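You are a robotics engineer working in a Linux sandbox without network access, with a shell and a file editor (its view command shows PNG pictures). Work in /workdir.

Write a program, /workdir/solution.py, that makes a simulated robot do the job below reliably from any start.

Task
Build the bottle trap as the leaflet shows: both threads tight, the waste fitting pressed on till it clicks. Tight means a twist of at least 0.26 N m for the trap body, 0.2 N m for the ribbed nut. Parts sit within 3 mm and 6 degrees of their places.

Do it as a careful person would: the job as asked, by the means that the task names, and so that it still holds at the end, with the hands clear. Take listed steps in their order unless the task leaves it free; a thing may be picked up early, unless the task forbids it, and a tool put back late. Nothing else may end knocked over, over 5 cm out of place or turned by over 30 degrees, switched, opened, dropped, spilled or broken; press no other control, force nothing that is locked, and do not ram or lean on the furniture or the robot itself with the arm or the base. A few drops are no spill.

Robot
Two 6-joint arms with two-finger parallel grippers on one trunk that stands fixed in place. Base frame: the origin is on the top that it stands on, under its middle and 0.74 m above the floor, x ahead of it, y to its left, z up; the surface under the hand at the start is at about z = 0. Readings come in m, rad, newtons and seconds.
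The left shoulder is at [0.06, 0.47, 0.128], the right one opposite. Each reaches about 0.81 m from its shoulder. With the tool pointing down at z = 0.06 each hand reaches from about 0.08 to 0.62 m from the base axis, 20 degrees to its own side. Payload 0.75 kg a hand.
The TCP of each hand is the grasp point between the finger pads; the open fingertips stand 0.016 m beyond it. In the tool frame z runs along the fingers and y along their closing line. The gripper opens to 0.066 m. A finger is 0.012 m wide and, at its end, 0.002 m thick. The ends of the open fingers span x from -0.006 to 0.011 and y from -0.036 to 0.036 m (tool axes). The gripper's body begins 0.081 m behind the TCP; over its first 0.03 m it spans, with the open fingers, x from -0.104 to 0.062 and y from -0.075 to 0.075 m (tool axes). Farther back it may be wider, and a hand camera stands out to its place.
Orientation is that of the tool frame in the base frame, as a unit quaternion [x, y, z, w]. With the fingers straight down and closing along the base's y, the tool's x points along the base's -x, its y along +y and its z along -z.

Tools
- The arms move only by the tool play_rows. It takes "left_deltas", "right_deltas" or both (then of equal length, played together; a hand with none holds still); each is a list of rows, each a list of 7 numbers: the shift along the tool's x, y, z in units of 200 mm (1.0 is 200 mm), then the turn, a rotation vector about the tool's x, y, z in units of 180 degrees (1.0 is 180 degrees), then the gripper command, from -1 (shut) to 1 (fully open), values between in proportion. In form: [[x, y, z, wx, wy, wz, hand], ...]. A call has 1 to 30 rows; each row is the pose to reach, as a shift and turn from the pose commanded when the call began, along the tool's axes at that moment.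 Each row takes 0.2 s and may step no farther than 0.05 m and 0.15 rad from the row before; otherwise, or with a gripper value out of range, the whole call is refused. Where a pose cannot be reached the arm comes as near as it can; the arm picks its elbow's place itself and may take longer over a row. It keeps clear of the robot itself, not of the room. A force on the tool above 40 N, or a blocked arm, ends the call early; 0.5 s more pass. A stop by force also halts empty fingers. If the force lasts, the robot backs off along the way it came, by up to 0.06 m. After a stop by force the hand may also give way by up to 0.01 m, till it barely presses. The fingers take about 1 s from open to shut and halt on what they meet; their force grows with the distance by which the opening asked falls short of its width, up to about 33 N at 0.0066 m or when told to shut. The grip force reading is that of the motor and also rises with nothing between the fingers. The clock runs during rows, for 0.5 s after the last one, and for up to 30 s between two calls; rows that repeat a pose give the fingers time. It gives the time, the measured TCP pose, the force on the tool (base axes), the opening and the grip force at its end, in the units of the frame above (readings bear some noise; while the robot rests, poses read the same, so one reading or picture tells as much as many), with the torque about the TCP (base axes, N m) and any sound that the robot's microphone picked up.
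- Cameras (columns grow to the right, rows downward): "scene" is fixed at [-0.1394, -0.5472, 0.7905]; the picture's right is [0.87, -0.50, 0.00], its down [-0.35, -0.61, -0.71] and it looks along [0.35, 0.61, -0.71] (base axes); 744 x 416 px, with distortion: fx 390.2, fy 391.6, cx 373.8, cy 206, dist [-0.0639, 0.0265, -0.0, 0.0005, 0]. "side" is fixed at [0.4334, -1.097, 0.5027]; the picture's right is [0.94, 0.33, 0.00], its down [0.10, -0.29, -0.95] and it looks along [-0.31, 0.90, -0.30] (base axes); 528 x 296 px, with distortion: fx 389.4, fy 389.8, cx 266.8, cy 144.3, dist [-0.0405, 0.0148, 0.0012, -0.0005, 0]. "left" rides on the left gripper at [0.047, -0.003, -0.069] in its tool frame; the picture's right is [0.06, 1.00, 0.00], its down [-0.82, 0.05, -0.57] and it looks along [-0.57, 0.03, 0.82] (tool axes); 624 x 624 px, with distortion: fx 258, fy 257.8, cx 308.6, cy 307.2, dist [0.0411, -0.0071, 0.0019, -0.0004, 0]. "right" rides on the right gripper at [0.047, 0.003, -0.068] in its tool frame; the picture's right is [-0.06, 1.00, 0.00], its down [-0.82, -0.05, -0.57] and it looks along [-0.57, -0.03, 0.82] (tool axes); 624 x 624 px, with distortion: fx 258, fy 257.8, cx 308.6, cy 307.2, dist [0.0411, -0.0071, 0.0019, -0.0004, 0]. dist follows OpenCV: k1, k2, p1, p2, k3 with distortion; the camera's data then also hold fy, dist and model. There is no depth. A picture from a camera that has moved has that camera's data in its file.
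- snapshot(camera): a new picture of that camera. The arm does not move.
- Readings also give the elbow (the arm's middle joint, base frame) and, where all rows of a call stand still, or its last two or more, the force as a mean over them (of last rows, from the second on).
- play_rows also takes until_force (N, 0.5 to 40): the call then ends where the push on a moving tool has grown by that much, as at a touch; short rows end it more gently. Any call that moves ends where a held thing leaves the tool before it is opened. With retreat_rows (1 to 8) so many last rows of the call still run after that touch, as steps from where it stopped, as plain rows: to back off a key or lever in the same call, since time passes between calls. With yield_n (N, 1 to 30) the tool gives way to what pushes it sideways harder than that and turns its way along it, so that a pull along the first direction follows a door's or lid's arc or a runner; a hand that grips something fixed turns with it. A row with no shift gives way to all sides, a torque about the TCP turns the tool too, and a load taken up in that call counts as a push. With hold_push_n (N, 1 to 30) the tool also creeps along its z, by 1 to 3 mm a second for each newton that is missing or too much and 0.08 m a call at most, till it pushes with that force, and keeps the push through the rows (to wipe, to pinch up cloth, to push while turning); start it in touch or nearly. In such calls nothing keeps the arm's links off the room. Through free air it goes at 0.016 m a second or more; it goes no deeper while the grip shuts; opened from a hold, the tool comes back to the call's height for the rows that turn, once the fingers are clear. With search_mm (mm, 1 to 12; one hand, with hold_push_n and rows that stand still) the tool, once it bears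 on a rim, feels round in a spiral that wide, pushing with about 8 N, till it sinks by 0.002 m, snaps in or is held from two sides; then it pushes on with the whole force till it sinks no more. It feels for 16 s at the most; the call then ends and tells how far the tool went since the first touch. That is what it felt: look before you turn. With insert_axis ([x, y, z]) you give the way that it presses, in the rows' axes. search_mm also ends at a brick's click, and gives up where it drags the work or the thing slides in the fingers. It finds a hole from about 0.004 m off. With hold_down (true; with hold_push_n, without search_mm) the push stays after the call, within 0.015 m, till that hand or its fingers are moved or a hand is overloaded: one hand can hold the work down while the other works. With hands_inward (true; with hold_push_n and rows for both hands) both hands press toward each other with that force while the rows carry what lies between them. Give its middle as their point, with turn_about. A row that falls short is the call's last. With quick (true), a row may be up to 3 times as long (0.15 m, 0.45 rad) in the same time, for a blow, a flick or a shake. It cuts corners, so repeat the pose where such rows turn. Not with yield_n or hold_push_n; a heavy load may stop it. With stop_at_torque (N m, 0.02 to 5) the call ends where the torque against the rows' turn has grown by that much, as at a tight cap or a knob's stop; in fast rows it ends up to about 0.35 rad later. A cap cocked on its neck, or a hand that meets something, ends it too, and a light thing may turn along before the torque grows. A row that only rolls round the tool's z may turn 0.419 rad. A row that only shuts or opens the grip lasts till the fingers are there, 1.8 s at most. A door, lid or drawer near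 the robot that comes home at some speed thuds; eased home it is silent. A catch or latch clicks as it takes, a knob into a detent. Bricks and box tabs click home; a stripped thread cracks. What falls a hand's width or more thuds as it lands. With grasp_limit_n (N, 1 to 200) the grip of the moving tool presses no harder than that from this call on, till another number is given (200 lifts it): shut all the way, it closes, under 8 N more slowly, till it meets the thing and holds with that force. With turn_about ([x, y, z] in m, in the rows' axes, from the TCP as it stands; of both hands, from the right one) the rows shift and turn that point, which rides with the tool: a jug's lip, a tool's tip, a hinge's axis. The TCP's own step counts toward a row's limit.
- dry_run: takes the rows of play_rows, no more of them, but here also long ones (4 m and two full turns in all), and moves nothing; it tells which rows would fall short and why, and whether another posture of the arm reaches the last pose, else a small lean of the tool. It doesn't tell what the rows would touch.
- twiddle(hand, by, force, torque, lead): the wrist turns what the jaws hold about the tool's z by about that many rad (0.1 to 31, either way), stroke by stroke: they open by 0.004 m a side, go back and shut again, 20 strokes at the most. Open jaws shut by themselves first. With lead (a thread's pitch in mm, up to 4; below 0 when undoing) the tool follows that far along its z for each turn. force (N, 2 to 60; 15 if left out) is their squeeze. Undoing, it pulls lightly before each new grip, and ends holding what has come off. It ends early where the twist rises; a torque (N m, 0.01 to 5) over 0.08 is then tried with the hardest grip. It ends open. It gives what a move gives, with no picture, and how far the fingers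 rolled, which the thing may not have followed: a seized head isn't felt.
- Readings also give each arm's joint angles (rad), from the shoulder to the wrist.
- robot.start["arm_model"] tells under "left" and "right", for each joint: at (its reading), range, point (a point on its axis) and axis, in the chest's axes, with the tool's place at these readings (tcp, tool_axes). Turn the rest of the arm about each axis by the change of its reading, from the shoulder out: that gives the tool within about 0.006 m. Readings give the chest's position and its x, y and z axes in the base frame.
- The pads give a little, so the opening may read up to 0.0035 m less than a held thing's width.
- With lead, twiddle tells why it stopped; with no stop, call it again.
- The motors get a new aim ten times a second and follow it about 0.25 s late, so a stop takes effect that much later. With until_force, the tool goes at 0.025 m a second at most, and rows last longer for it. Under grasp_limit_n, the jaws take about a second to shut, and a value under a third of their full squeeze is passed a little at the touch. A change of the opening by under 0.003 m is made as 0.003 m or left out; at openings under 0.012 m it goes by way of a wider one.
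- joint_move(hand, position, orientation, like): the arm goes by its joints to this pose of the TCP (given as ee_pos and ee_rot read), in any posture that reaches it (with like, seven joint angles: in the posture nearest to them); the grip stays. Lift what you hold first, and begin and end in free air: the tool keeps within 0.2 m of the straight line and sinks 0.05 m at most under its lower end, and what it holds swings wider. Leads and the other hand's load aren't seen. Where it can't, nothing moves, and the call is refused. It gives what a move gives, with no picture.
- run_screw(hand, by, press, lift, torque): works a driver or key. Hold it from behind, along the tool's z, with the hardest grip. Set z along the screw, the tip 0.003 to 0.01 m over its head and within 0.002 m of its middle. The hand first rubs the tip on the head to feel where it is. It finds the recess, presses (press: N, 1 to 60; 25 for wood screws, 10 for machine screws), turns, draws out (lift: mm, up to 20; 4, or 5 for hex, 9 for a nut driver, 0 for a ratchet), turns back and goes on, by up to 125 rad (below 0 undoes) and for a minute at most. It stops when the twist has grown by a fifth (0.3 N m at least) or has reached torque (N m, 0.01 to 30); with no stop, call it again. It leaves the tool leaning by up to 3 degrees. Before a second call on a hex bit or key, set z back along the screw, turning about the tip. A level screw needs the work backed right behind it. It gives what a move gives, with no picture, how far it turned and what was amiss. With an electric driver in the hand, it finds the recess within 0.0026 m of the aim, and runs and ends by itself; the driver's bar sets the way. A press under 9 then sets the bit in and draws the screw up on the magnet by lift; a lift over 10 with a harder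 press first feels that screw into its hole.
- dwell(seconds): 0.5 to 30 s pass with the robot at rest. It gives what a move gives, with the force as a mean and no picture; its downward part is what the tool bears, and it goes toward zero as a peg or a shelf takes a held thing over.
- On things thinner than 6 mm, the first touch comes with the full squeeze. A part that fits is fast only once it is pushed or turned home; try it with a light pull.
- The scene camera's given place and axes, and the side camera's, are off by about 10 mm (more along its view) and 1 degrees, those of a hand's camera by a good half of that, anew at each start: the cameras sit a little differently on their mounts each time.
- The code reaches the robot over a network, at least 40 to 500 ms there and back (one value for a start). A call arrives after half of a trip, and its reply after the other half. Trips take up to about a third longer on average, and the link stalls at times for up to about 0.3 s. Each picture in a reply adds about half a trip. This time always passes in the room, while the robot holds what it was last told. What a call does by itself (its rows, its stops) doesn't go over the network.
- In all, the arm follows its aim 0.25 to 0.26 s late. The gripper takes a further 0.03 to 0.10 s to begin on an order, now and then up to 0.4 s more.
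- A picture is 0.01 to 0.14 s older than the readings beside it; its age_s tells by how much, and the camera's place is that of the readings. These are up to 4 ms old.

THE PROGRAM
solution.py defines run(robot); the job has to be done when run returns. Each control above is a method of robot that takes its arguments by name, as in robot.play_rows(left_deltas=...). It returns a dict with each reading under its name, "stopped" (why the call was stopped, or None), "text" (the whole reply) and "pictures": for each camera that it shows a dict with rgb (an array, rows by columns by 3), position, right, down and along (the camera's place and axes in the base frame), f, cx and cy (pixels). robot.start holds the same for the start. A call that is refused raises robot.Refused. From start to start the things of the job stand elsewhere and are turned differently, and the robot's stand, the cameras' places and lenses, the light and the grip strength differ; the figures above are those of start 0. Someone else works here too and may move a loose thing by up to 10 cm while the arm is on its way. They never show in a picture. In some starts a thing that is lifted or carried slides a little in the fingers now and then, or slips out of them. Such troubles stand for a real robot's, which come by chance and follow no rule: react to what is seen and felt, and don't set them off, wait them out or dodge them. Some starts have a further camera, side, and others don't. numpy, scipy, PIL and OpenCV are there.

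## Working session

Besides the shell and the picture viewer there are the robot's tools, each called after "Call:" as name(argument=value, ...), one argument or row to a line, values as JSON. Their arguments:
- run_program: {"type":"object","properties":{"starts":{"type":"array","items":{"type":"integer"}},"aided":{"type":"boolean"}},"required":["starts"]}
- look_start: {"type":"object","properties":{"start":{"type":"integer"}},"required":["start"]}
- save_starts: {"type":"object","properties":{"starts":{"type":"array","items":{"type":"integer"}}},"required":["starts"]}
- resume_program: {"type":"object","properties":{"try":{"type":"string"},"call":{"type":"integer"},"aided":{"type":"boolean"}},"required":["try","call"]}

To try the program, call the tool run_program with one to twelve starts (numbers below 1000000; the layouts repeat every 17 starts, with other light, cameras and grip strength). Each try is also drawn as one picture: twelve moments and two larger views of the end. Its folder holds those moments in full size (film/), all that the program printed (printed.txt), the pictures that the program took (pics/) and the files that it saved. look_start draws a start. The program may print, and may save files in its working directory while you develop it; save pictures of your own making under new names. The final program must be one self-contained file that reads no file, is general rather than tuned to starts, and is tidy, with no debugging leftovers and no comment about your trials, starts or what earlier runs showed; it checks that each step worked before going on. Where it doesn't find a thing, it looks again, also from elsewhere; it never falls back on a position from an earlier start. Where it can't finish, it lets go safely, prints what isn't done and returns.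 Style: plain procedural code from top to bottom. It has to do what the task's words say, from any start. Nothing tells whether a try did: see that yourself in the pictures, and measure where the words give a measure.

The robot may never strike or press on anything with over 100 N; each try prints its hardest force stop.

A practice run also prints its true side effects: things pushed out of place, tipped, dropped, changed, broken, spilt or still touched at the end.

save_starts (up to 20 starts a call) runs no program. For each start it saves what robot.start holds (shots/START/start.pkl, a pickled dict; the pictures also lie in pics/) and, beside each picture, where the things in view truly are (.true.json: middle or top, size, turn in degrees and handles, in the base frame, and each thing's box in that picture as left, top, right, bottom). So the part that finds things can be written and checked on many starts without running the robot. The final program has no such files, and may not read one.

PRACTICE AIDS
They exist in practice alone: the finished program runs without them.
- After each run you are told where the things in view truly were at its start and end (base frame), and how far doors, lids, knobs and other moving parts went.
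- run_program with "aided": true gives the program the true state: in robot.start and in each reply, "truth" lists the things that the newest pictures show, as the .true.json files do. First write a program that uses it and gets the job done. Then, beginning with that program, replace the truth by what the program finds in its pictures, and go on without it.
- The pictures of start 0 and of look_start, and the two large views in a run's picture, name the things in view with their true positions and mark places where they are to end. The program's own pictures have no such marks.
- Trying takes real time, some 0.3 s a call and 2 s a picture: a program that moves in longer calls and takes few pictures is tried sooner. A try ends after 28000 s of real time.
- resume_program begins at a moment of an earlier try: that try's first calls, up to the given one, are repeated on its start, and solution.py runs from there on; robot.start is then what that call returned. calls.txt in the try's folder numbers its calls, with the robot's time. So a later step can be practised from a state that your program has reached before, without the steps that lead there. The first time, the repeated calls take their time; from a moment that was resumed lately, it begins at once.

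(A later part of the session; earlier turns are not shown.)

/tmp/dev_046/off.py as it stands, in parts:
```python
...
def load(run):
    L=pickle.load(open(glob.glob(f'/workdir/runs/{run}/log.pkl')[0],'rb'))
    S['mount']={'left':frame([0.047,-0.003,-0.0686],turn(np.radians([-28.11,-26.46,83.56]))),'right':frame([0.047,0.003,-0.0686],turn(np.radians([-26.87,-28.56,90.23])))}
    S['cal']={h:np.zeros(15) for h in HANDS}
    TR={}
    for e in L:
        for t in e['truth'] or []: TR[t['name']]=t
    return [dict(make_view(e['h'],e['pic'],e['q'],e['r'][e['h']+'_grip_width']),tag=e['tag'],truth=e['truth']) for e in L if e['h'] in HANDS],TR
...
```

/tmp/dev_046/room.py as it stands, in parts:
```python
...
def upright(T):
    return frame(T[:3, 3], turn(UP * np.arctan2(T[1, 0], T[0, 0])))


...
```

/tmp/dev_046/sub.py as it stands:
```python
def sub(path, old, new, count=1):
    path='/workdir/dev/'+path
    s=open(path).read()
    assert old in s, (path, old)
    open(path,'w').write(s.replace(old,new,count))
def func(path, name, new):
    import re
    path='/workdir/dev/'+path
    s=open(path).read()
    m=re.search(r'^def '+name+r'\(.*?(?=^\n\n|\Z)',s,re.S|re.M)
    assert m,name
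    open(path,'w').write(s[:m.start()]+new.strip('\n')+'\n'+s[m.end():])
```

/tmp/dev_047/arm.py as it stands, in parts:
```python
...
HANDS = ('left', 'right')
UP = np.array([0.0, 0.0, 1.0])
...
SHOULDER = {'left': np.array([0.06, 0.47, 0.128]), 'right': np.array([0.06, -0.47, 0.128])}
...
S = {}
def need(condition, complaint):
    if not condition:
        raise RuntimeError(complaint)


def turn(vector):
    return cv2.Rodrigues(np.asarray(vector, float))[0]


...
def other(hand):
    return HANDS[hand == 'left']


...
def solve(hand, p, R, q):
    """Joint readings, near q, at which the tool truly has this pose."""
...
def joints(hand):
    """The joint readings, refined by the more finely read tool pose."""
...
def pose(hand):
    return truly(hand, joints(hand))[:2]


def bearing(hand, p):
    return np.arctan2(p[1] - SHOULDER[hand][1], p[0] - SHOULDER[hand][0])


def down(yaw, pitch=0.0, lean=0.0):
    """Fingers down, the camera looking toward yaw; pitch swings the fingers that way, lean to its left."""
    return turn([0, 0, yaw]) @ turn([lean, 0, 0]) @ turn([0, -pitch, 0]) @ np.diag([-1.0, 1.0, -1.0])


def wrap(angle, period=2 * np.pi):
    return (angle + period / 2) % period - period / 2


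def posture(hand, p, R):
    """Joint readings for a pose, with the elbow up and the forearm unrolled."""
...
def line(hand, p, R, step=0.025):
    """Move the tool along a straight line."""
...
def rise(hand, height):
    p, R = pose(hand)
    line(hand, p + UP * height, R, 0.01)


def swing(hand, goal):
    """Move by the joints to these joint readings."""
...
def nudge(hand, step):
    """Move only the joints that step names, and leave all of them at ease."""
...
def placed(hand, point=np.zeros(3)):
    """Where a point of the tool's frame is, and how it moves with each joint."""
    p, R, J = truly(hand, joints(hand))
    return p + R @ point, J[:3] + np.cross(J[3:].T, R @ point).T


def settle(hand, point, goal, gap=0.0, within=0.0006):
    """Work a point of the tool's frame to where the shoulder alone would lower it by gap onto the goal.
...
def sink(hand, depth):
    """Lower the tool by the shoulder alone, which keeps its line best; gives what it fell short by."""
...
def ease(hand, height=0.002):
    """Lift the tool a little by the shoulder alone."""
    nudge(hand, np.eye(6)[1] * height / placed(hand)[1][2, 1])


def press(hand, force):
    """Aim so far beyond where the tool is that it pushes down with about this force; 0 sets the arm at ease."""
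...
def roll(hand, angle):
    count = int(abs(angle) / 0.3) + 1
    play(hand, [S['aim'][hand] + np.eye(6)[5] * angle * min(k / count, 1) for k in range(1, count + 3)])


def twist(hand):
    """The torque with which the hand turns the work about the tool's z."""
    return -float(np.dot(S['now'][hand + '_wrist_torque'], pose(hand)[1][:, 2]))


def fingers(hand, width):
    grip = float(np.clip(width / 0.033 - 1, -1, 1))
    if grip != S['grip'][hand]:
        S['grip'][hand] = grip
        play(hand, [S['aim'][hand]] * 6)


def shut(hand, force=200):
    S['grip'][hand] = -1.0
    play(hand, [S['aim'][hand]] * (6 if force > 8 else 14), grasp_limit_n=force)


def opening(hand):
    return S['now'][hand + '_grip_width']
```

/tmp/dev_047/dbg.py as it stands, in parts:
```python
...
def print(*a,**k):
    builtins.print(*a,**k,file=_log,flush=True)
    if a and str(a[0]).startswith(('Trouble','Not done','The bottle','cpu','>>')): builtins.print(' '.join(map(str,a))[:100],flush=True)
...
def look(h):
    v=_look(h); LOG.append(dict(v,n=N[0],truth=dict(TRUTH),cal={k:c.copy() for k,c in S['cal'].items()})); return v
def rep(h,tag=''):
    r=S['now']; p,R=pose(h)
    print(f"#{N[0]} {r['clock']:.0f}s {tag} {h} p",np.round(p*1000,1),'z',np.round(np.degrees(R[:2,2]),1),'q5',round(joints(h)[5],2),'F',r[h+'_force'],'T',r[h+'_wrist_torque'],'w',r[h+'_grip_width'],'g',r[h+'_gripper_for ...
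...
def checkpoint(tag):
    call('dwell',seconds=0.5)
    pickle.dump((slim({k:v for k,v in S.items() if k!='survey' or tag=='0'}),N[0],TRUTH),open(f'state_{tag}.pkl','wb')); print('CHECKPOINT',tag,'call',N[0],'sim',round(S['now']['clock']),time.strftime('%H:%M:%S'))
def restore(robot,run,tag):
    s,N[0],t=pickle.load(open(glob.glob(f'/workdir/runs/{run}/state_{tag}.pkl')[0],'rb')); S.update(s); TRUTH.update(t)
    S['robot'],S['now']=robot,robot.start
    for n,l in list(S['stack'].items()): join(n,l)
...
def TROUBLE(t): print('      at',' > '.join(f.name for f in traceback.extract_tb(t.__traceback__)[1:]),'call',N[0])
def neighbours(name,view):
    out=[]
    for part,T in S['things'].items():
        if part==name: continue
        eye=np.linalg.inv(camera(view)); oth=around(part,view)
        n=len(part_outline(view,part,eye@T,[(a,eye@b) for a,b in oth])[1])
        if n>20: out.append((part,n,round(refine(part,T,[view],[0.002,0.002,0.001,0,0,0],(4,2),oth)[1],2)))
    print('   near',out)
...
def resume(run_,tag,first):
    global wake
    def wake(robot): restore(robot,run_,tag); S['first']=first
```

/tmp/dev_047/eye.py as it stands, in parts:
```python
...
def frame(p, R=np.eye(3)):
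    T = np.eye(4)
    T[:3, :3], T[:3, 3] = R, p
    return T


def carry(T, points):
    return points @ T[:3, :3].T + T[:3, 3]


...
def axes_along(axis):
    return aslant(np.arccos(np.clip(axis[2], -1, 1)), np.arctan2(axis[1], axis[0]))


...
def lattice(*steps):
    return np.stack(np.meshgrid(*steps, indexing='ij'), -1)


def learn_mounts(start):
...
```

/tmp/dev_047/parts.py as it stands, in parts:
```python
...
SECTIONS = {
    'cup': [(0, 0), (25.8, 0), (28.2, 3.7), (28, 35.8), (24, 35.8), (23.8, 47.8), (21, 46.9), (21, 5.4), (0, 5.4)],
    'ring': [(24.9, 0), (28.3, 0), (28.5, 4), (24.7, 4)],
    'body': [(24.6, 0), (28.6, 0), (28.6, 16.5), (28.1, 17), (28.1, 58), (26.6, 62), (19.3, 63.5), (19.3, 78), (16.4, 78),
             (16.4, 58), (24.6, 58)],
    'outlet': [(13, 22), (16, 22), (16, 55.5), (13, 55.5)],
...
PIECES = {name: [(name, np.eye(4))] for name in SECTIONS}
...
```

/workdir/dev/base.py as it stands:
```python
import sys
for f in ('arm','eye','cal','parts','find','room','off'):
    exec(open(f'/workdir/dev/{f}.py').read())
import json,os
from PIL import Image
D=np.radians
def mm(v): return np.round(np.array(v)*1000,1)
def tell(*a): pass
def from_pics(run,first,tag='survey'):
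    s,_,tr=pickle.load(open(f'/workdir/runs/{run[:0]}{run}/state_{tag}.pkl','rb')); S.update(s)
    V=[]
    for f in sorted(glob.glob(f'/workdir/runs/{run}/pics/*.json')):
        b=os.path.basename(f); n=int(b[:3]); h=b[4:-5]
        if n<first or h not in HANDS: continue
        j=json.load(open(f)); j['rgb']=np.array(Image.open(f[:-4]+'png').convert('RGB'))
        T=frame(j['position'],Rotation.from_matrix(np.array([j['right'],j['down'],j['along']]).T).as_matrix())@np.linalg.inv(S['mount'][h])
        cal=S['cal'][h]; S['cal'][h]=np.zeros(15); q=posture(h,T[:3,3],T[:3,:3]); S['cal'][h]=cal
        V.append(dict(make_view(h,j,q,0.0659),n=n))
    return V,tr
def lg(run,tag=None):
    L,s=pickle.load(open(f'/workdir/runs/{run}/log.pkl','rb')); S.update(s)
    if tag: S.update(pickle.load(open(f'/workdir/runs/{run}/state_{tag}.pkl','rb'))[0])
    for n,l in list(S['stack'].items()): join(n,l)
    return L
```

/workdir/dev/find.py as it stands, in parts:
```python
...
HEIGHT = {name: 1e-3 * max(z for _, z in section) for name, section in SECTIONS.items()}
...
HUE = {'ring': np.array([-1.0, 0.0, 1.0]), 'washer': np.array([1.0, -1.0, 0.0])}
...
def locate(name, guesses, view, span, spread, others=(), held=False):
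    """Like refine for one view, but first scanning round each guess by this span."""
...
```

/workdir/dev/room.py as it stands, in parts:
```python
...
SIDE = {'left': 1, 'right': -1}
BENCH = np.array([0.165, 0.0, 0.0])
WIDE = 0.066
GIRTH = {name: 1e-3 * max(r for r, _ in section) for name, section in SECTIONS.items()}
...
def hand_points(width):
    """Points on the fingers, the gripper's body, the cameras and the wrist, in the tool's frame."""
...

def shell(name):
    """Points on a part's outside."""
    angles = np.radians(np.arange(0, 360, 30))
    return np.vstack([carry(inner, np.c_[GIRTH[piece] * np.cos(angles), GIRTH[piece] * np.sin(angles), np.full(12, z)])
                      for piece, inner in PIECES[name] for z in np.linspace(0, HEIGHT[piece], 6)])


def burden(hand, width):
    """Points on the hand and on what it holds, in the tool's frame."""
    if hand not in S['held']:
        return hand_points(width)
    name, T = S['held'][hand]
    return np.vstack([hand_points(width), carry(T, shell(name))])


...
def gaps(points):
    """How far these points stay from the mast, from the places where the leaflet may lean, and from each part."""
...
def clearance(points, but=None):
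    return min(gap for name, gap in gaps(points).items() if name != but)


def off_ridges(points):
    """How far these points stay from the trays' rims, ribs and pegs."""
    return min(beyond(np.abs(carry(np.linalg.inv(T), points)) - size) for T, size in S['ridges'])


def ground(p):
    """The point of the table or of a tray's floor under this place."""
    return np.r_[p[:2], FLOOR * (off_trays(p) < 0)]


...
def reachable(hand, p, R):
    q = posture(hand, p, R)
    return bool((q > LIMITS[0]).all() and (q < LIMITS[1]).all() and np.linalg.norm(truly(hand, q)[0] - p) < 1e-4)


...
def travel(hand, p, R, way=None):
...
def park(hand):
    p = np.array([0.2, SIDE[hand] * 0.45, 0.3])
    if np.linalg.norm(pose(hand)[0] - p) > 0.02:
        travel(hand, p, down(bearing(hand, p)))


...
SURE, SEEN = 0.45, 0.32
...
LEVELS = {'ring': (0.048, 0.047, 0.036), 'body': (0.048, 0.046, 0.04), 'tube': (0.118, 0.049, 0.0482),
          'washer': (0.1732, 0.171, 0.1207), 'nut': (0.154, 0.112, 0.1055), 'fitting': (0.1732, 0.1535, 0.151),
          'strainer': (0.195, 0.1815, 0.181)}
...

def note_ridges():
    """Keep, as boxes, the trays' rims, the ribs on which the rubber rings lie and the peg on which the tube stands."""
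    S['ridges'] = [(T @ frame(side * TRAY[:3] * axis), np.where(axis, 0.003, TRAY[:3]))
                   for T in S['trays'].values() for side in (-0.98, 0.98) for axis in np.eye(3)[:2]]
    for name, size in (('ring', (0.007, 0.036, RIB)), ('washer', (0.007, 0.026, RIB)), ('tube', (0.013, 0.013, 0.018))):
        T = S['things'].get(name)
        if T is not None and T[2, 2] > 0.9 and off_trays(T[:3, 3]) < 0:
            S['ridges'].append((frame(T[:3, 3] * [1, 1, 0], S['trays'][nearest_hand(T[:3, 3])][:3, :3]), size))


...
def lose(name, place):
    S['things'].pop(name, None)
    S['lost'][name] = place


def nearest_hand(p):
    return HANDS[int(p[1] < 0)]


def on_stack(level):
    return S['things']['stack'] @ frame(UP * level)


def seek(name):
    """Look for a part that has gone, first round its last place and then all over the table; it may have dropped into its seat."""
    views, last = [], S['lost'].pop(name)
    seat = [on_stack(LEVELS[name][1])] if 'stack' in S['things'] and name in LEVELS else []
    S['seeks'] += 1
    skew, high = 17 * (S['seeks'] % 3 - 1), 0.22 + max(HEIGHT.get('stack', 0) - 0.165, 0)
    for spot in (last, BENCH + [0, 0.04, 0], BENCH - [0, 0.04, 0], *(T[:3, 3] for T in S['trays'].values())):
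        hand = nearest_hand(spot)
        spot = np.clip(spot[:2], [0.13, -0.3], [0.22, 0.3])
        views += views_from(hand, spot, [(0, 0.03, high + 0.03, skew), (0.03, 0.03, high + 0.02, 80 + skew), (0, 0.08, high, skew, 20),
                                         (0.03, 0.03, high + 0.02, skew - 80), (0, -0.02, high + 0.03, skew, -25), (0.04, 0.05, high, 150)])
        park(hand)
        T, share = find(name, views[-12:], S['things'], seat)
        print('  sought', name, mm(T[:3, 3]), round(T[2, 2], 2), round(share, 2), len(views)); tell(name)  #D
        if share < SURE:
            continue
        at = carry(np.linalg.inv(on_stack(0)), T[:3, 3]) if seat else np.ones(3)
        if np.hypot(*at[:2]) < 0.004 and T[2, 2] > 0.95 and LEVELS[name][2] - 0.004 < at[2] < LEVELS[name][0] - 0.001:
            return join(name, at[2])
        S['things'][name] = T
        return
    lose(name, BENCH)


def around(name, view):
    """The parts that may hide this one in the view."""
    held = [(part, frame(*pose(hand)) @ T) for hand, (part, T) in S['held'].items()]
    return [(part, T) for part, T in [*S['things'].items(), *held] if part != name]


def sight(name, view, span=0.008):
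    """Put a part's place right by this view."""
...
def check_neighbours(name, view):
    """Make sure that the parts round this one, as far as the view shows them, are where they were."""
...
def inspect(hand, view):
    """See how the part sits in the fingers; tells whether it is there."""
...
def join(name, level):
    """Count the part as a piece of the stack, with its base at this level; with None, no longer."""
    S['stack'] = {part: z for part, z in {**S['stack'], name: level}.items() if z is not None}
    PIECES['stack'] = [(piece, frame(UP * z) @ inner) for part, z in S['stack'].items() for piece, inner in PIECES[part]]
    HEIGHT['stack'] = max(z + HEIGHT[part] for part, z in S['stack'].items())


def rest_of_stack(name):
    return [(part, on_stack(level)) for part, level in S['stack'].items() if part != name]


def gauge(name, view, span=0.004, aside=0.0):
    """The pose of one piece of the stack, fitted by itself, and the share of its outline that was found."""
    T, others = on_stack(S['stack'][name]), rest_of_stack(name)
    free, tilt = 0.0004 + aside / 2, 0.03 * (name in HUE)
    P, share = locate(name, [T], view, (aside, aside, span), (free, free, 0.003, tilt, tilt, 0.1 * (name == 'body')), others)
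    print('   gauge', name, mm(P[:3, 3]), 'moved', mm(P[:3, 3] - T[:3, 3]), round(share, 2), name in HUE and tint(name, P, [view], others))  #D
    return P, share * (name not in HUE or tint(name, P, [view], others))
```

```bash
cd /workdir/dev; cat > job.py <<'EOF'


# ---------------------------------------------------------------- taking and carrying

PAD = np.array([0.003, 0.0, 0.008])
GENTLE = 1.5

# How a part is taken along its axis: the TCP's height over its base, and the width that the fingers meet.
GRIPS = {'cup': (0.036, 0.056), 'ring': (0.017, 0.003), 'body': (0.081, 0.0386), 'tube': (0.095, 0.0322),
         'washer': (0.0187, 0.003), 'nut': (0.02, 0.049), 'fitting': (0.044, 0.056), 'strainer': (0.027, 0.013)}
# How it is taken aslant: the pads' height over its base, and that width.
WAISTS = {'cup': (0.026, 0.056), 'ring': (0.0035, 0.055), 'body': (0.0745, 0.0386), 'tube': (0.1, 0.0322),
          'washer': (0.004, 0.038), 'nut': (0.016, 0.049), 'fitting': (0.044, 0.056), 'strainer': (0.024, 0.013)}


def grips(name, slanted):
    """Ways to take a part: the tool's axes, the point of the tool that goes to a station on the part's axis, that station, the width.

    Along its axis a rubber ring is taken by its wall, so that it stays round.
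    """
    piece = name if name != 'stack' else 'body' if 'body' in S['stack'] else 'cup'
    axes, level, ways = axes_along(S['things'][name][:3, 2]), S['stack'].get(piece, 0.0), []
    points = [np.array([0.0035, side * (GIRTH[name] - 0.0017), 0]) for side in (-1, 1)] if name in HUE else [np.zeros(3)]
    for yaw in np.radians(np.arange(0, 360, 10)):
        ways += [(axes @ down(yaw), point, level + GRIPS[piece][0], GRIPS[piece][1]) for point in points]
        for pitch in np.radians([*range(-170, -10, 10), *range(20, 180, 10)]) if slanted else []:
            R = axes @ down(yaw, pitch)
            if abs(R[2, 1]) < 0.36:
                point = np.array([0.0035 - 0.005 * R[2, 0], 0, 0.013]) if name in HUE else PAD
                ways.append((R, point, level + WAISTS[piece][0], WAISTS[piece][1]))
    return [way for way in ways if way[0][2, 2] < -0.62]


def footing(name, T):
    """The frame, in the tool's, by which a part held at T is set down: as upright as the hand allows, or else on its side."""
    if T[2, 2] < -0.97:
        return T
    across, outside, hand = np.cross(T[:3, 2], -UP), carry(T, shell(name)), hand_points(WIDE)
    rights_itself = 0.6 * np.arctan2(2 * GIRTH.get(name, GIRTH['cup']), HEIGHT[name])
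    for tilt in [*np.arange(0, rights_itself, 0.05), np.pi / 2]:
        R = turn(tilt * across / np.linalg.norm(across)) @ T[:3, :3]
        low = (outside @ R[:, 2]).min()
        if R[2, 2] < -0.15 and (hand @ R[:, 2]).min() > low + 0.004:
            break
    middle = carry(T, UP * HEIGHT[name] / 2 * (tilt > 1))
    return frame(middle + R[:, 2] * (low - middle @ R[:, 2]), R)


def best_grip(hand, name, slanted):
    """The way to take a part that leaves the hand most room, if any is in reach, and what is in the way even so."""
    T, options = S['things'][name], []
    for way in grips(name, slanted):
        R, point, station, width = way
        place, along = frame(carry(T, UP * station) - R @ point, R), R[:, 2] @ T[:3, 2] < -0.99
        points, spread = carry(place, hand_points(0.016 if width < 0.005 else WIDE)), carry(place, hand_points(WIDE))
        room = gaps(np.vstack([points, spread - 0.03 * R[:, 2], spread - 0.06 * R[:, 2], points + 0.04 * UP]))
        own, leaflet = room.pop(name), room.pop('leaflet')
        below = min(points[:, 2].min() - ground(T[:3, 3])[2], off_ridges(points))
        if below < -0.003 or (own < 0.001 and not along):
            continue
        held = np.linalg.inv(place) @ T
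        cost = sum(max(0.02 - gap, 0) + 5 * max(0.004 - gap, 0) for gap in room.values()) + 0.4 * max(0.02 - leaflet, 0)
        cost += 2 * max(0.005 - below, 0) + 0.002 * abs(wrap(np.arctan2(-R[1, 0], -R[0, 0]) - bearing(hand, T[:3, 3])))
        cost += 0.004 * (not along) + 0.01 * max(R[2, 2] + 0.92, 0) + 0.01 * abs(R[2, 1]) * (not along)
        cost += 0.03 * np.arccos(min(footing(name, held)[:3, 2] @ held[:3, 2], 1))
        cost += 0.01 * sum(part == name and np.abs(np.diag(R.T @ tried)).min() > 0.93 for part, tried in S['tried'])
        options.append((cost, place, way, min(room, key=room.get) if min(room.values()) < 0.002 else None))
    options = (option for option in sorted(options, key=lambda option: option[0]) if reachable(hand, option[1][:3, 3], option[2][0]))
    for _, (cost, place, way, blocker) in zip(range(30), options):
        if route(hand, place[:3, 3], way[0], 0.06):
            R = way[0]; print('   grip', hand, name, 'yaw', round(np.degrees(wrap(np.arctan2(-R[1, 0], -R[0, 0]) - bearing(hand, T[:3, 3])))), 'z', R[:, 2], 'pitch', round(np.degrees(np.arccos(min(-R[:, 2] @ T[:3, 2], 1)))), 'cost', mm(cost), blocker)  #D
            return way, blocker
    return None, None


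def pinched(hand):
    """Whether the hand holds a rubber ring across, which squashes it out of the shape by which it is known."""
    return S['held'][hand][0] in HUE and opening(hand) > 0.02


def grasp(hand, name, way):
    """Take a part in this way and lift it."""
    need(way, f'the {hand} hand cannot get at the {name}')
    R, point, station, width = way

    def goal(back=0.0):
        return carry(S['things'][name], UP * station) - R @ point - R[:, 2] * back

    S['tried'].append((name, R))
    proud = ((goal() - carry(S['things'][name], shell(name))) @ R[:, 2]).max()
    fingers(hand, WIDE)
    travel(hand, goal(proud + 0.04), R)
    view = look(hand)
    sight(name, view)
    neighbours(name, view)  #D
    check_neighbours(name, view)
    line(hand, goal(max(proud + 0.016, 0) + 0.008), R)
    sight(name, look(hand), 0.003)
    fingers(hand, 0.016 if width < 0.005 else WIDE)
    line(hand, goal(), R, 0.004)
    attempt(lambda: settle(hand, point, goal() + R @ point))
    T = np.linalg.inv(frame(*pose(hand))) @ S['things'][name]
    T[1, 3] += point[1] - carry(T, UP * station)[1]
    shut(hand, GENTLE if name in HUE else 200)
    rep(hand, 'shut')  #D
    need(-0.007 < opening(hand) - width < 0.004, f'the fingers did not meet the {name}')
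    S['held'][hand] = name, T
    del S['things'][name]
    rise(hand, 0.03)
    need(pinched(hand) or inspect(hand, look(hand)), f'the {name} is not in the fingers')
    S['tried'] = []


def tool_for(hand, target, yaw=0.0):
    """The tool's pose that stands the held part on the target."""
    T = footing(*S['held'][hand])
    R = down(bearing(hand, target[:3, 3]) + yaw)
    axis = R @ T[:3, 2]
    R = turn(np.cross(axis, target[:3, 2]) / np.sinc(np.arccos(min(axis @ target[:3, 2], 1)) / np.pi)) @ R
    return target[:3, 3] - R @ T[:3, 3], R


def free_place(hand, wish):
    """A bare spot near the wish, and the hand's yaw, for standing the held part with room all round.

    The stack stays where both hands reach it, its outlet pointing away from the hand that is to steady it.
    """
    name, T = S['held'][hand]
    points, spots, options = burden(hand, WIDE), [], []
    for spot in lattice(np.arange(0.065, 0.29, 0.02), np.arange(-0.34, 0.35, 0.02), [0.0]).reshape(-1, 3):
        spot = ground(spot)
        low, high = clearance(spot[None] + UP * 0.02), clearance(spot[None] + UP * 0.13)
        room = min(low - (0.085 if name == 'tube' else 0.045), high - 0.075, 0.025)
        if off_ridges(spot[None] + UP * 0.005) > 0.038 and (name not in ('cup', 'stack') or abs(spot[1]) < 0.07):
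            spots.append((room, 0.06 * np.linalg.norm(spot - wish), spot))
    for room, remote, spot in sorted(spots, key=lambda entry: entry[1] - entry[0])[:60]:
        for yaw in np.radians(np.arange(-160, 161, 20)):
            p, R = tool_for(hand, frame(spot), yaw)
            outlet, cost = R @ T[:3, 0], remote + 0.003 * abs(yaw)
            if name == 'stack' and 'body' in S['stack']:
                cost = remote + 0.03 * abs(wrap(np.arctan2(outlet[1], outlet[0]) - bearing(S['holder'], spot)))
            there = carry(frame(p, R), points)
            options.append((cost - min(clearance(there), room) + 3 * max(0.003 - off_ridges(there), 0), spot, yaw))
    options = (option for option in sorted(options, key=lambda option: option[0]) if reachable(hand, *tool_for(hand, frame(option[1]), option[2])))
    for _, (cost, spot, yaw) in zip(range(40), options):
        if route(hand, *tool_for(hand, frame(spot), yaw), 0.05):
            print('   place', name, mm(spot), round(np.degrees(yaw)), 'cost', mm(cost))  #D
            return spot, yaw
    raise RuntimeError(f'there is no room to set the {name} down')


def let_go(hand):
    """Open the fingers, no wider than the place of the part allows."""
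    name, _ = S['held'].pop(hand)
    fingers(hand, opening(hand) + 0.012 if name in ('ring', 'washer', 'strainer') else WIDE)


def set_down(hand, wish):
    """Stand the held part on a free spot near the wish and lift the hand off it."""
    spot, yaw = free_place(hand, wish)
    travel(hand, *tool_for(hand, frame(spot + UP * 0.015), yaw))
    if not pinched(hand):
        inspect(hand, look(hand))
    name, T = S['held'][hand]
    line(hand, *tool_for(hand, frame(spot + UP * 0.003), yaw), 0.003)
    sink(hand, placed(hand, footing(name, T)[:3, 3])[0][2] - spot[2] + 0.001)
    T = frame(*pose(hand)) @ T
    S['things'][name] = T if T[2, 2] < 0.5 else upright(frame(np.r_[T[:2, 3], spot[2]], T[:3, :3]))
    if name in ('cup', 'stack'):
        S['bench'] = spot
    let_go(hand)
    rise(hand, max(spot[2] + HEIGHT[name] + 0.03 - pose(hand)[0][2], 0.03))


def shift(name, wish, clear_first=True):
    """Take a part however it lies, after moving aside another that is in the way, and stand it near the wish."""
    withdraw()
    first = nearest_hand(S['things'][name][:3, 3] + [0, np.sign(wish[1]) * 0.08, 0])
    for hand in (first, other(first)):
        park(other(hand))
        way, blocker = best_grip(hand, name, True)
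        if blocker in GRIPS and clear_first:
            shift(blocker, BENCH + [0.1, SIDE[hand] * 0.2, 0], False)
            return shift(name, wish, False)
        if way:
            break
    grasp(hand, name, way)
    set_down(hand, wish)


def make_ready(hand, name):
    """See to it that a part stands where this hand can take it from above, out of the other's way."""
    for _ in range(3):
        if S['steady'] is None:
            park(other(hand))
        way, blocker = best_grip(hand, name, False)
        aside = SIDE[hand] * (S['things'][name][1, 3] - S['bench'][1]) > 0.07 or 'tube' not in S['stack']
        if way and aside and not blocker:
            return
        shift(name, BENCH + [0.06, SIDE[hand] * (0.2 if 'tube' in S['stack'] else 0.1), 0])


def recover(name):
    """Find what has gone, and bring the stack back where it has been moved or has fallen; if it fell apart, begin anew."""
    for part in list(S['lost']):
        seek(part)
    threaded = S['stack'].get('body', 1) < THREADED
    if S['stack'] and not threaded and ('stack' in S['lost'] or on_stack(0)[2, 2] < 0.9):
        for part in S['stack']:
            lose(part, S['bench'])
        S['things'].pop('stack', None)
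        S['lost'].pop('stack', None)
        S.update(stack={}, step=1)
        raise RuntimeError('the stack has fallen apart')
    for part in ('stack', name):
        need(part not in S['lost'], f'the {part} is nowhere to be seen')
    if S['stack'] and 'tube' not in S['stack'] and (threaded or 'body' not in S['stack']):
        if on_stack(0)[2, 2] < 0.997 or np.linalg.norm(on_stack(0)[:3, 3] - S['bench']) > 0.03:
            shift('stack', BENCH)


# ---------------------------------------------------------------- holding the stack still

def lookout(hand, p):
    """The pose, drawn in toward the shoulder, from which the hand swings level to face this place."""
    R = down(bearing(hand, p))
    return np.r_[SHOULDER[hand][:2] - 0.15 * R[:2, 0], 0.27], R


def steady(hand, T, height, tilt):
    """Take the stack, which has the pose T, from the side and this high above its base."""
    def room(R):
        points = carry(frame(carry(T, UP * height), R), hand_points(WIDE))
        return min(clearance(points, 'stack'), clearance(points - 0.06 * R[:, 2], 'stack'), 0.015)

    p = carry(T, UP * height)
    R = max((down(bearing(hand, p) + yaw, np.pi / 2 - tilt) for yaw in (0, 0.15, -0.15, 0.3, -0.3, 0.45, -0.45)), key=room)
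    fingers(hand, WIDE)
    travel(hand, *lookout(hand, p))
    S['steady'] = hand
    swing(hand, posture(hand, p - 0.13 * R[:, 2] + UP * 0.05, R))
    line(hand, p - 0.055 * R[:, 2], R, 0.015)
    view = look(hand)
    P, share = locate('stack', [T], view, (0.006, 0.006, 0.003), (0.002, 0.002, 0.002, 0.01, 0.01, 0.1), around('stack', view))
    print('   side', mm(P[:3, 3]), 'moved', mm(P[:3, 3] - T[:3, 3]), 'tilt', np.degrees(P[:2, 2]).round(1), round(share, 2), 'room', mm(room(R)))  #D
    if share < SEEN and 'stack' in S['things']:
        lose('stack', T[:3, 3])
    need(share >= SEEN, 'the stack is not where it was')
    p = carry(P, UP * height)
    line(hand, p, R, 0.008)
    for _ in range(5):
        at, J = placed(hand)
        miss = (p - at) @ R[:, 1]
        if abs(miss) < 0.0006:
            break
        nudge(hand, np.eye(6)[3] * miss / (J[:, 3] @ R[:, 1]))
    press(hand, 0)
    print('   side miss', mm((p - placed(hand)[0]) @ R))  #D
    shut(hand)
    rep(hand, 'steady')  #D
    need(0.048 < opening(hand) < 0.06, 'the fingers did not meet the stack')


def withdraw():
    """Take the steadying hand off the stack."""
    hand = S['steady']
    if hand:
        fingers(hand, WIDE)
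        p, R = pose(hand)
        spare = np.linalg.norm((p - SHOULDER[hand])[:2]) - 0.35
        if spare > 0.08:
            line(hand, p - 0.05 * R[:, 2], R, 0.01)
        if spare > 0.02:
            line(hand, p - spare * R[:, 2] + UP * 0.05, R)
        swing(hand, posture(hand, *lookout(hand, p)))
        S['steady'] = None
        if 'stack' in S['things']:
            S['things']['stack'] = upright(S['things']['stack'])
        park(hand)


# ---------------------------------------------------------------- putting parts on

STROKE = 2.85
LEAD = 0.003 / (2 * np.pi)
THREADED = 0.0435
TIGHT = 0.58


def offer(hand, level, yaw):
    """Look at the held part and at the stack together, and line the part up just above this level."""
    above = HEIGHT['stack'] + 0.014
    p, R = tool_for(hand, on_stack(above), yaw)
    travel(hand, p - R[:, 0] * 0.045, R)
    view = look(hand)
    need(inspect(hand, view), f'the {S["held"][hand][0]} is not in the fingers')
    sight('stack', view)
    line(hand, *tool_for(hand, on_stack(above - 0.002), yaw))
    line(hand, *tool_for(hand, on_stack(level + 0.004), yaw), 0.004)
    settle(hand, S['held'][hand][1][:3, 3], on_stack(level)[:3, 3], 0.003, 0.0004)


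def wriggle(hand, top):
    """Work a rubber ring over the stack's top: first the side that the fingers hold, and then, circling, the rest."""
    name, T = S['held'][hand]
    across = pose(hand)[1][:2, :2] * [0.001, 0.001 * np.sign(T[1, 3])]
    for share, *offset in ((0, 0, -1.2), (0.5, 0.9, -0.3), (0, 0.4, 0.7), (0, -0.7, 0.5), (0, -0.7, -0.6), (0, 0, -1.0),
                           (0.9, -0.9, -0.3), (0, -0.4, 0.7), (0, 0.7, 0.5), (0, 0.3, -0.3), (0, 0, 0.9), (0, 0, 0.4)):
        if share:
            sink(hand, placed(hand, T[:3, 3])[0][2] - top[2] + share * (GRIPS[name][0] - 0.016))
        p, J = placed(hand, T[:3, 3])
        nudge(hand, np.r_[0, 0, 0, np.linalg.solve(J[:2, 3:5], top[:2] + across @ offset - p[:2]), 0])
        d = placed(hand, T[:3, 3])[0] - top; print('   wriggle', offset, np.linalg.solve(across, d[:2]).round(1), mm(d[2])); S.get('watch', int)()  #D


def insert(hand):
    """Lower the held part onto the stack until it rests there."""
    name = S['held'][hand][0]
    entry, rest, _ = LEVELS[name]
    yaw = SIDE[hand] * np.pi / 2 * ('body' in S['stack'])

    def over(level):
        return placed(hand, S['held'][hand][1][:3, 3])[0][2] - on_stack(level)[2, 3]

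    for _ in range(3):
        offer(hand, entry, yaw)
        tell(name, 'cup', 'tube')  #D
        if name in HUE:
            return wriggle(hand, on_stack(entry)[:3, 3])
        short = sink(hand, over(max(rest, entry - 0.008)))
        print('   entered', mm(short), mm(over(rest)))  #D
        if short < 0.003 and over(rest) > 0.002:
            line(hand, *tool_for(hand, on_stack(rest), yaw), 0.004)
            sink(hand, over(rest))
        print('   rests', mm(over(rest))); rep(hand)  #D
        if over(rest) < 0.003:
            return
        line(hand, *tool_for(hand, on_stack(HEIGHT['stack'] + 0.012), yaw), 0.004)
    raise RuntimeError(f'the {name} does not go on')


def bring(name):
    """Put a part on the stack, unless it is there already, and keep hold of it; gives the hand.

    The hand beside the trap's tray does the first parts, and then steadies the stack for the other.
    """
    early = name in ('ring', 'body', 'tube')
    hand = S['holder'] if early else other(S['holder'])
    recover(name)
    if name not in S['stack']:
        make_ready(hand, name)
    if not S['steady']:
        park(other(hand))
        if not early:
            park(hand)
            steady(S['holder'], on_stack(0), 0.085, 0.0)
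            press(S['holder'], 3)
    if name not in S['stack']:
        grasp(hand, name, best_grip(hand, name, False)[0])
        insert(hand)
        seated(name, frame(*pose(hand)) @ S['held'][hand][1], LEVELS[name][1 + (name in HUE)])
    return hand


def hover(hand, yaw=0.0):
    """Lift the hand off the stack and look down on it."""
    if hand in S['held']:
        let_go(hand)
    p = on_stack(HEIGHT['stack'] + 0.03)[:3, 3]
    if np.linalg.norm((p - pose(hand)[0])[:2]) < 0.04 and p[2] > pose(hand)[0][2] + 0.003:
        rise(hand, p[2] - pose(hand)[0][2])
    fingers(hand, WIDE)
    travel(hand, p, down(bearing(hand, p) + yaw))
    view = look(hand)
    sight('stack', view)
    return view


def confirm(hand, name, tolerance=0.0025):
    """Check by sight, from several sides if need be, that a part is home; one that isn't on the stack is lost.

    A rubber ring may stop short, since the next part drives it home.
    """
    entry, _, home = LEVELS[name]
    seen = False
    for yaw in (0.0, 1.2, -1.2):
        P, share = gauge(name, hover(hand, yaw), 0.008)
        tell(name, 'cup')  #D
        seen |= share > SEEN
        if share > SEEN and home - tolerance < P[2, 3] - on_stack(0)[2, 3] < (entry - 0.003 if name in HUE else home + tolerance):
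            return join(name, home)
    if name in HUE or not seen:
        join(name, None)
        lose(name, on_stack(0)[:3, 3])
    raise RuntimeError(f'the {name} is not home')


def regrip(hand, name):
    """Take the load off a part on the stack, let go, roll back, and take it again on its axis."""
    if S['held'].pop(hand, None) is None and S['grip'][hand] > -1:
        hover(hand)
        line(hand, on_stack(S['stack'][name] + GRIPS[name][0])[:3, 3], pose(hand)[1], 0.005)
    press(hand, 0)
    ease(hand)
    fingers(hand, WIDE)
    roll(hand, -STROKE - joints(hand)[5])
    P, share = gauge(name, look(hand), 0.003, 0.008 if name == 'body' else 0.004)
    need(share > SEEN, f'the {name} is not on its thread')
    if name == 'body':
        S['things']['stack'][:2, 3] = P[:2, 3]
    seated(name, P, np.clip(P[2, 3] - on_stack(0)[2, 3], *LEVELS[name][:0:-1]))
    settle(hand, np.zeros(3), np.r_[P[:2, 3], on_stack(S['stack'][name] + GRIPS[name][0])[2, 3]])
    shut(hand)
    need(-0.006 < opening(hand) - GRIPS[name][1] < 0.004, f'the fingers did not meet the {name}')


def tighten(hand, name, new_stroke):
    """Turn the part in the fingers, in small steps near its seat, until the twist has risen to TIGHT or the fingers slip."""
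    free, firm = (S['stack'][name] - LEVELS[name][2] - 0.001) / LEAD, 0.0
    while free > -15:
        if joints(hand)[5] > STROKE - 0.05:
            new_stroke()
        step = min(max(free, 0.1), 1.0, STROKE - joints(hand)[5]) if twist(hand) < 0.2 else 0.04
        roll(hand, step)
        free -= step
        firm = firm + step if twist(hand) > 0.36 else 0.0
        print(f'{free:.2f}:{twist(hand):.2f}', end=' ')  #D
        if twist(hand) > TIGHT or firm > 0.35:
            print()  #D
            join(name, LEVELS[name][2])
            return press(hand, 0)
    raise RuntimeError(f'the {name} does not come tight')


# ---------------------------------------------------------------- the leaflet's steps

def place_cup():
    recover('cup')
    for _ in range(3):
        T = S['things']['cup']
        if T[2, 2] > 0.997 and (np.abs(T[:3, 3] - S['bench']) < [0.018, 0.03, 0.003]).all() and off_ridges(T[None, :3, 3]) > 0.035:
            S['things']['stack'] = S['things'].pop('cup')
            S['bench'] = T[:3, 3].copy()
            return join('cup', 0.0)
        shift('cup', BENCH)
    raise RuntimeError('the cup does not stand between the hands')


def drop_in(name):
    confirm(bring(name), name)


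def screw_on_body():
    """Run the body down against the table's grip on the cup, then lift both and tighten with the other hand on the cup."""
    hand = bring('body')
    if S['held'].pop(hand, None) is None:
        regrip(hand, 'body')
    for _ in range(5):
        if S['stack']['body'] > THREADED:
            press(hand, 17)
            angle = STROKE - joints(hand)[5]
            roll(hand, angle)
            rep(hand, 'rolled'); tell('body', 'cup')  #D
            S['things']['stack'][:3, :3] = turn(-UP * angle) @ S['things']['stack'][:3, :3]
            regrip(hand, 'body')
    need(S['stack']['body'] < THREADED, 'the body does not take the thread')
    S['held'][hand] = 'stack', np.linalg.inv(frame(*pose(hand))) @ S['things'].pop('stack')
    rise(hand, 0.07)
    press(hand, 0)
    steady(other(hand), frame(*pose(hand)) @ S['held'][hand][1], 0.017, 0.1)

    def new_stroke():
        fingers(other(hand), WIDE)
        roll(hand, -STROKE - joints(hand)[5])
        shut(other(hand))

    tighten(hand, 'body', new_stroke)
    tell('body', 'cup')  #D
    withdraw()
    outlet = S['held'][hand][1][:2, 0]
    S['held'][hand] = 'stack', frame(UP * (LEVELS['body'][2] + GRIPS['body'][0]), down(np.arctan2(outlet[1], outlet[0]) + np.pi))
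    need(inspect(hand, look(hand)), 'the stack is not in the fingers')
    set_down(hand, BENCH)
    confirm(hand, 'body', 0.002)


def screw_on_nut():
    hand = bring('nut')

    def new_stroke():
        regrip(hand, 'nut')
        press(hand, 4)

    new_stroke()
    tighten(hand, 'nut', new_stroke)
    fingers(hand, WIDE)
    confirm(hand, 'nut', 0.002)


def press_on_fitting():
    """Push on the fitting's flange with both fingertips until it clicks."""
    hand = bring('fitting')
    P, share = gauge('fitting', hover(hand), 0.004, 0.002)
    if share < SEEN:
        return confirm(hand, 'fitting')
    tips, flange, R = np.array([0.004, 0.0, 0.016]), carry(P, UP * (HEIGHT['fitting'] - 0.001)), pose(hand)[1]
    fingers(hand, 0.047)
    line(hand, flange + UP * 0.005 - R @ tips, R, 0.004)
    settle(hand, tips, flange, 0.004)
    sink(hand, 0.004)
    for force in range(5, 41, 4):
        if not S['snapped']:
            press(hand, force)
            rep(hand, f'push {force}')  #D
    press(hand, 0)
    need(S['snapped'], 'the fitting does not click')
    confirm(hand, 'fitting')


def stand_back():
    """Take the steadying hand away, see that the trap stands as it should, and clear the other hand too."""
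    withdraw()
    recover('stack')
    confirm(other(S['holder']), 'strainer')
    back_off()


def back_off():
    """Bring both hands, empty, to their parking places, setting down what they carry."""
    if any(name == 'stack' for name, _ in S['held'].values()):
        withdraw()
    for hand in sorted(set(HANDS) - {S['steady']}, key=lambda hand: abs(pose(hand)[0][1])):
        name = S['held'].get(hand, [None])[0]
        if name in S['stack']:
            let_go(hand)
        elif not name and S['grip'][hand] == -1:
            fingers(hand, WIDE if opening(hand) > 0.005 else 0.014)
        near = 'stack' in S['things'] and np.linalg.norm(pose(hand)[0][:2] - S['things']['stack'][:2, 3]) < 0.06
        lift = (HEIGHT['stack'] + 0.012 if near else 0.04) - carry(frame(*pose(hand)), burden(hand, WIDE))[:, 2].min()
        if lift > 0:
            rise(hand, lift)
        p, R = pose(hand)
        if gaps(carry(frame(p, R), burden(hand, WIDE)))['mast'] < 0:
            line(hand, p + 0.04 * np.r_[p[:2], 0] / np.linalg.norm(p[:2]), R)
        if hand in S['held']:
            if opening(hand) > 0.0015 or inspect(hand, look(hand)):
                set_down(hand, BENCH + [0.04, SIDE[hand] * 0.2, 0] if name != 'stack' else BENCH)
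            else:
                lose(S['held'].pop(hand)[0], pose(hand)[0])
        fingers(hand, WIDE)
        park(hand)
    withdraw()


def wake(robot):
    S.update(robot=robot, now=robot.start, aim={}, adrift=set(HANDS), grip=dict.fromkeys(HANDS, 1.0), snapped=False, seeks=0, step=0,
             cal={hand: np.zeros(15) for hand in HANDS}, things={}, lost={}, held={}, stack={}, steady=None, tried=[], bench=BENCH)
    learn_mounts(robot.start)


STEPS = [('finding the parts', survey), ('the cup', place_cup), ('the sealing ring', lambda: drop_in('ring')),
         ('the trap body', screw_on_body), ('the dip tube', lambda: drop_in('tube')), ('the washer', lambda: drop_in('washer')),
         ('the ribbed nut', screw_on_nut), ('the waste fitting', press_on_fitting), ('the strainer', lambda: drop_in('strainer')),
         ('the last check', stand_back)]


def attempt(action):
    """Do something; tells whether it went well."""
    try:
        action()
    except (RuntimeError, ValueError, LookupError, S['robot'].Refused) as trouble:
        print('Trouble:', trouble)
        TROUBLE(trouble)  #D
        return False
    return True


def run(robot):
    wake(robot)
    troubles = 0
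    while S['step'] < len(STEPS):
        if attempt(STEPS[S['step']][1]):
            S['step'] += 1
            checkpoint(str(S['step'] - 1))  #D
            continue
        troubles += 1
        if not any(attempt(back_off) for _ in range(3)) or troubles > PATIENCE:
            print('Not done:', ', '.join(words for words, _ in STEPS[S['step']:]))
            return
    print('The bottle trap is built.')
EOF
cat > /tmp/ed2.py <<'EOF'
from sub import *
func('room.py','shell','''
def shell(name):
    """Points on a part's walls."""
    angles, points = np.radians(np.arange(0, 360, 30)), []
    for piece, inner in PIECES[name]:
        section = 1e-3 * np.array(SECTIONS[piece], float)
        for a, b in zip(section, np.roll(section, -1, 0)):
            for r, z in np.linspace(a, b, 1 + int(abs(b[1] - a[1]) / 0.02), endpoint=False):
                points.append(carry(inner, np.c_[r * np.cos(angles), r * np.sin(angles), np.full(12, z)]))
    return np.vstack(points)
''')
sub('room.py','''            return join(name, at[2])
''','''            return seated(name, T, at[2])
''')
sub('room.py','''def rest_of_stack(name):''','''def seated(name, T, level):
    """The same for a part that has the pose T; the body's outlet tells how the stack is turned."""
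    if name == 'body':
        S['things']['stack'][:3, :3] = upright(T)[:3, :3]
    join(name, level)


def rest_of_stack(name):''')
sub('room.py','''    note_ridges()
''','''    S['holder'] = nearest_hand(sum((T[:3, 3] * (1 if name in ('ring', 'body', 'tube') else -1) for name, T in things.items() if name != 'cup'), BENCH))
    note_ridges()
''')
sub('dbg.py','TRIES=4','PATIENCE=5')
sub('dbg.py',"restore(robot,run_,tag); S['first']=first","S.update(tried=[],bench=BENCH); restore(robot,run_,tag); S['step']=first; old_state()")
open('/workdir/dev/dbg.py','a').write('''def old_state():
    if 'ridges' not in S:
        now=S['things']; S['things']=pickle.load(open(glob.glob(f'/workdir/runs/{RUN[0]}/state_0.pkl')[0],'rb'))[0]['things']; note_ridges(); S['things']=now
        if 'stack' in now: S['bench']=now['stack'][:3,3].copy()
RUN=[None]
''')
sub('dbg.py',"    global wake\n","    global wake\n    RUN[0]=run_\n")
EOF
PYTHONPATH=. python3 /tmp/ed2.py
cat > /tmp/t2.py <<'EOF'
exec(open('/workdir/dev/base.py').read()); exec(open('/workdir/dev/job.py').read())
def route(hand,p,R,lift=0): return reachable(hand,p,R) and reachable(hand,p+UP*lift,R)
for run in sorted(glob.glob('/workdir/runs/046_*')):
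    run=os.path.basename(run); L=lg(run,'0'); S.update(tried=[],stack={},held={},bench=BENCH); note_ridges(); print(run)
    th=S['things']; S['holder']=nearest_hand(th['tube'][:3,3])
    for name in ('cup','ring','body','tube','washer','nut','fitting','strainer'):
        h=nearest_hand(th[name][:3,3]); t=time.process_time()
        way,b=best_grip(h,name,th[name][2,2]<0.9 or name=='cup')
        if not way: print('   NONE',name)
        if time.process_time()-t>2: print('   slow',time.process_time()-t)
        if name=='cup': th['stack']=frame(BENCH); S['stack']={}; join('cup',0)
        else: join(name,LEVELS[name][2])
        del th[name]
EOF
python3 /tmp/t2.py 2>&1 | awk '/^046/ {printf "\n%s\n", $0; next} {printf "%s |", $0}' | sed 's/grip //g; s/  */ /g; s/z \[[^]]*\] pitch 0 //g; s/ None//g; s/left //g; s/right //g'
```

```text
046_start21
 cup yaw -44 z [-0.26 -0.22 -0.94] pitch 20 cost 5.5 | slow 2.223366677 | ring yaw -74 cost 2.6 | body yaw 33 cost 1.1 | tube yaw -1 cost 0.0 | washer yaw 5 cost 2.8 | nut yaw -37 cost 6.0 | fitting yaw 0 cost 0.0 | strainer yaw -3 cost 0.1 |
046_start22
 cup yaw 55 z [-0.3 0.17 -0.94] pitch 20 cost 5.9 | slow 2.345836965 | ring yaw -65 cost 2.3 | body yaw 11 cost 0.4 | tube yaw -4 cost 0.1 | washer yaw 5 cost 5.0 | nut yaw -1 cost 2.7 | fitting yaw -2 cost 0.1 | strainer yaw -4 cost 0.1 |
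046_start27
 cup yaw 55 z [-0.3 0.17 -0.94] pitch 20 cost 5.9 | slow 2.4053664359999996 | ring yaw -24 cost 7.8 | body yaw 79 z [-0.36 -0.01 -0.93] pitch 70 cost 6.8 | tube yaw -5 cost 0.2 | washer yaw 2 cost 3.9 | nut yaw 49 cost 3.2 | fitting yaw 3 cost 0.1 | strainer yaw -2 cost 0.1 |
046_start34
 cup yaw 41 cost 1.4 | slow 2.3521811380000006 | ring yaw -68 cost 2.4 | body yaw -84 z [ 0.05 -0.48 -0.88] pitch 70 cost 10.9 | tube yaw 5 cost 0.2 | washer yaw -1 cost 1.4 | nut yaw -16 cost 1.0 | fitting yaw -2 cost 0.1 | strainer yaw 2 cost 0.1 |
046_start36
 cup yaw 0 cost 0.3 | ring yaw -57 cost 2.0 | body yaw 4 cost 0.1 | tube yaw 1 cost 0.0 | washer yaw 0 cost 4.2 | nut yaw 47 cost 9.5 | fitting yaw -1 cost 0.0 | strainer yaw 4 cost 0.1 |
046_start37
 cup yaw -55 z [-0.3 -0.17 -0.94] pitch 20 cost 5.9 | slow 2.377959595 | ring yaw -59 cost 2.1 | body yaw -127 z [-0.35 0.05 -0.94] pitch 70 cost 12.4 | tube yaw 0 cost 0.0 | washer yaw 0 cost 4.6 | nut yaw 81 cost 4.4 | fitting yaw -3 cost 0.1 | strainer yaw -3 cost 0.1 |
046_start41
 cup yaw 54 z [-0.3 0.17 -0.94] pitch 20 cost 5.9 | slow 2.2841932279999995 | ring yaw -50 cost 1.8 | body yaw 46 z [-0.32 0.14 -0.94] pitch 70 cost 5.6 | tube yaw 4 cost 0.2 | washer yaw -2 cost 3.6 | nut yaw -4 cost 2.0 | fitting yaw -4 cost 0.1 | strainer yaw 4 cost 0.1 |
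046_start42
 cup yaw 5 cost 0.2 | ring yaw -61 cost 2.1 | body yaw -60 z [-0.1 0.36 -0.93] pitch 100 cost 20.4 | tube yaw 2 cost 0.1 | washer yaw 0 cost 5.5 | nut yaw 2 cost 3.6 | fitting yaw -3 cost 0.1 | strainer yaw -3 cost 0.1 |
046_start43
 cup yaw -37 z [-0.17 -0.3 -0.94] pitch 20 cost 5.3 | ring yaw -67 cost 2.3 | body yaw -154 z [-0.32 0.14 -0.94] pitch 70 cost 20.0 | tube yaw 4 cost 0.1 | washer yaw -1 cost 3.4 | nut yaw 5 cost 2.6 | fitting yaw 2 cost 0.1 | strainer yaw 1 cost 0.0 |
046_start45
 cup yaw -39 cost 1.4 | ring yaw -60 cost 2.1 | body yaw 13 z [-0.15 -0.34 -0.93] pitch 100 cost 23.1 | tube yaw -2 cost 0.1 | washer yaw 3 cost 5.4 | nut yaw 2 cost 3.9 | fitting yaw 2 cost 0.1 | strainer yaw -1 cost 0.0 |
046_start46
 cup yaw -48 cost 1.7 | ring yaw -68 cost 2.4 | body yaw 87 z [-0.17 -0.07 -0.98] pitch 80 cost 7.0 | tube yaw -2 cost 0.1 | washer yaw 4 cost 2.3 | nut yaw 2 cost 0.1 | fitting yaw 0 cost 0.0 | strainer yaw 4 cost 0.1 |
046_start47
 cup yaw 3 cost 0.1 | ring yaw -92 cost 23.6 | body yaw -14 z [ 0.23 0.25 -0.94] pitch 70 cost 4.5 | tube yaw -3 cost 0.1 | washer yaw -2 cost 4.6 | nut yaw -2 cost 2.0 | fitting yaw 2 cost 0.1 | strainer yaw 3 cost 0.1 |
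```

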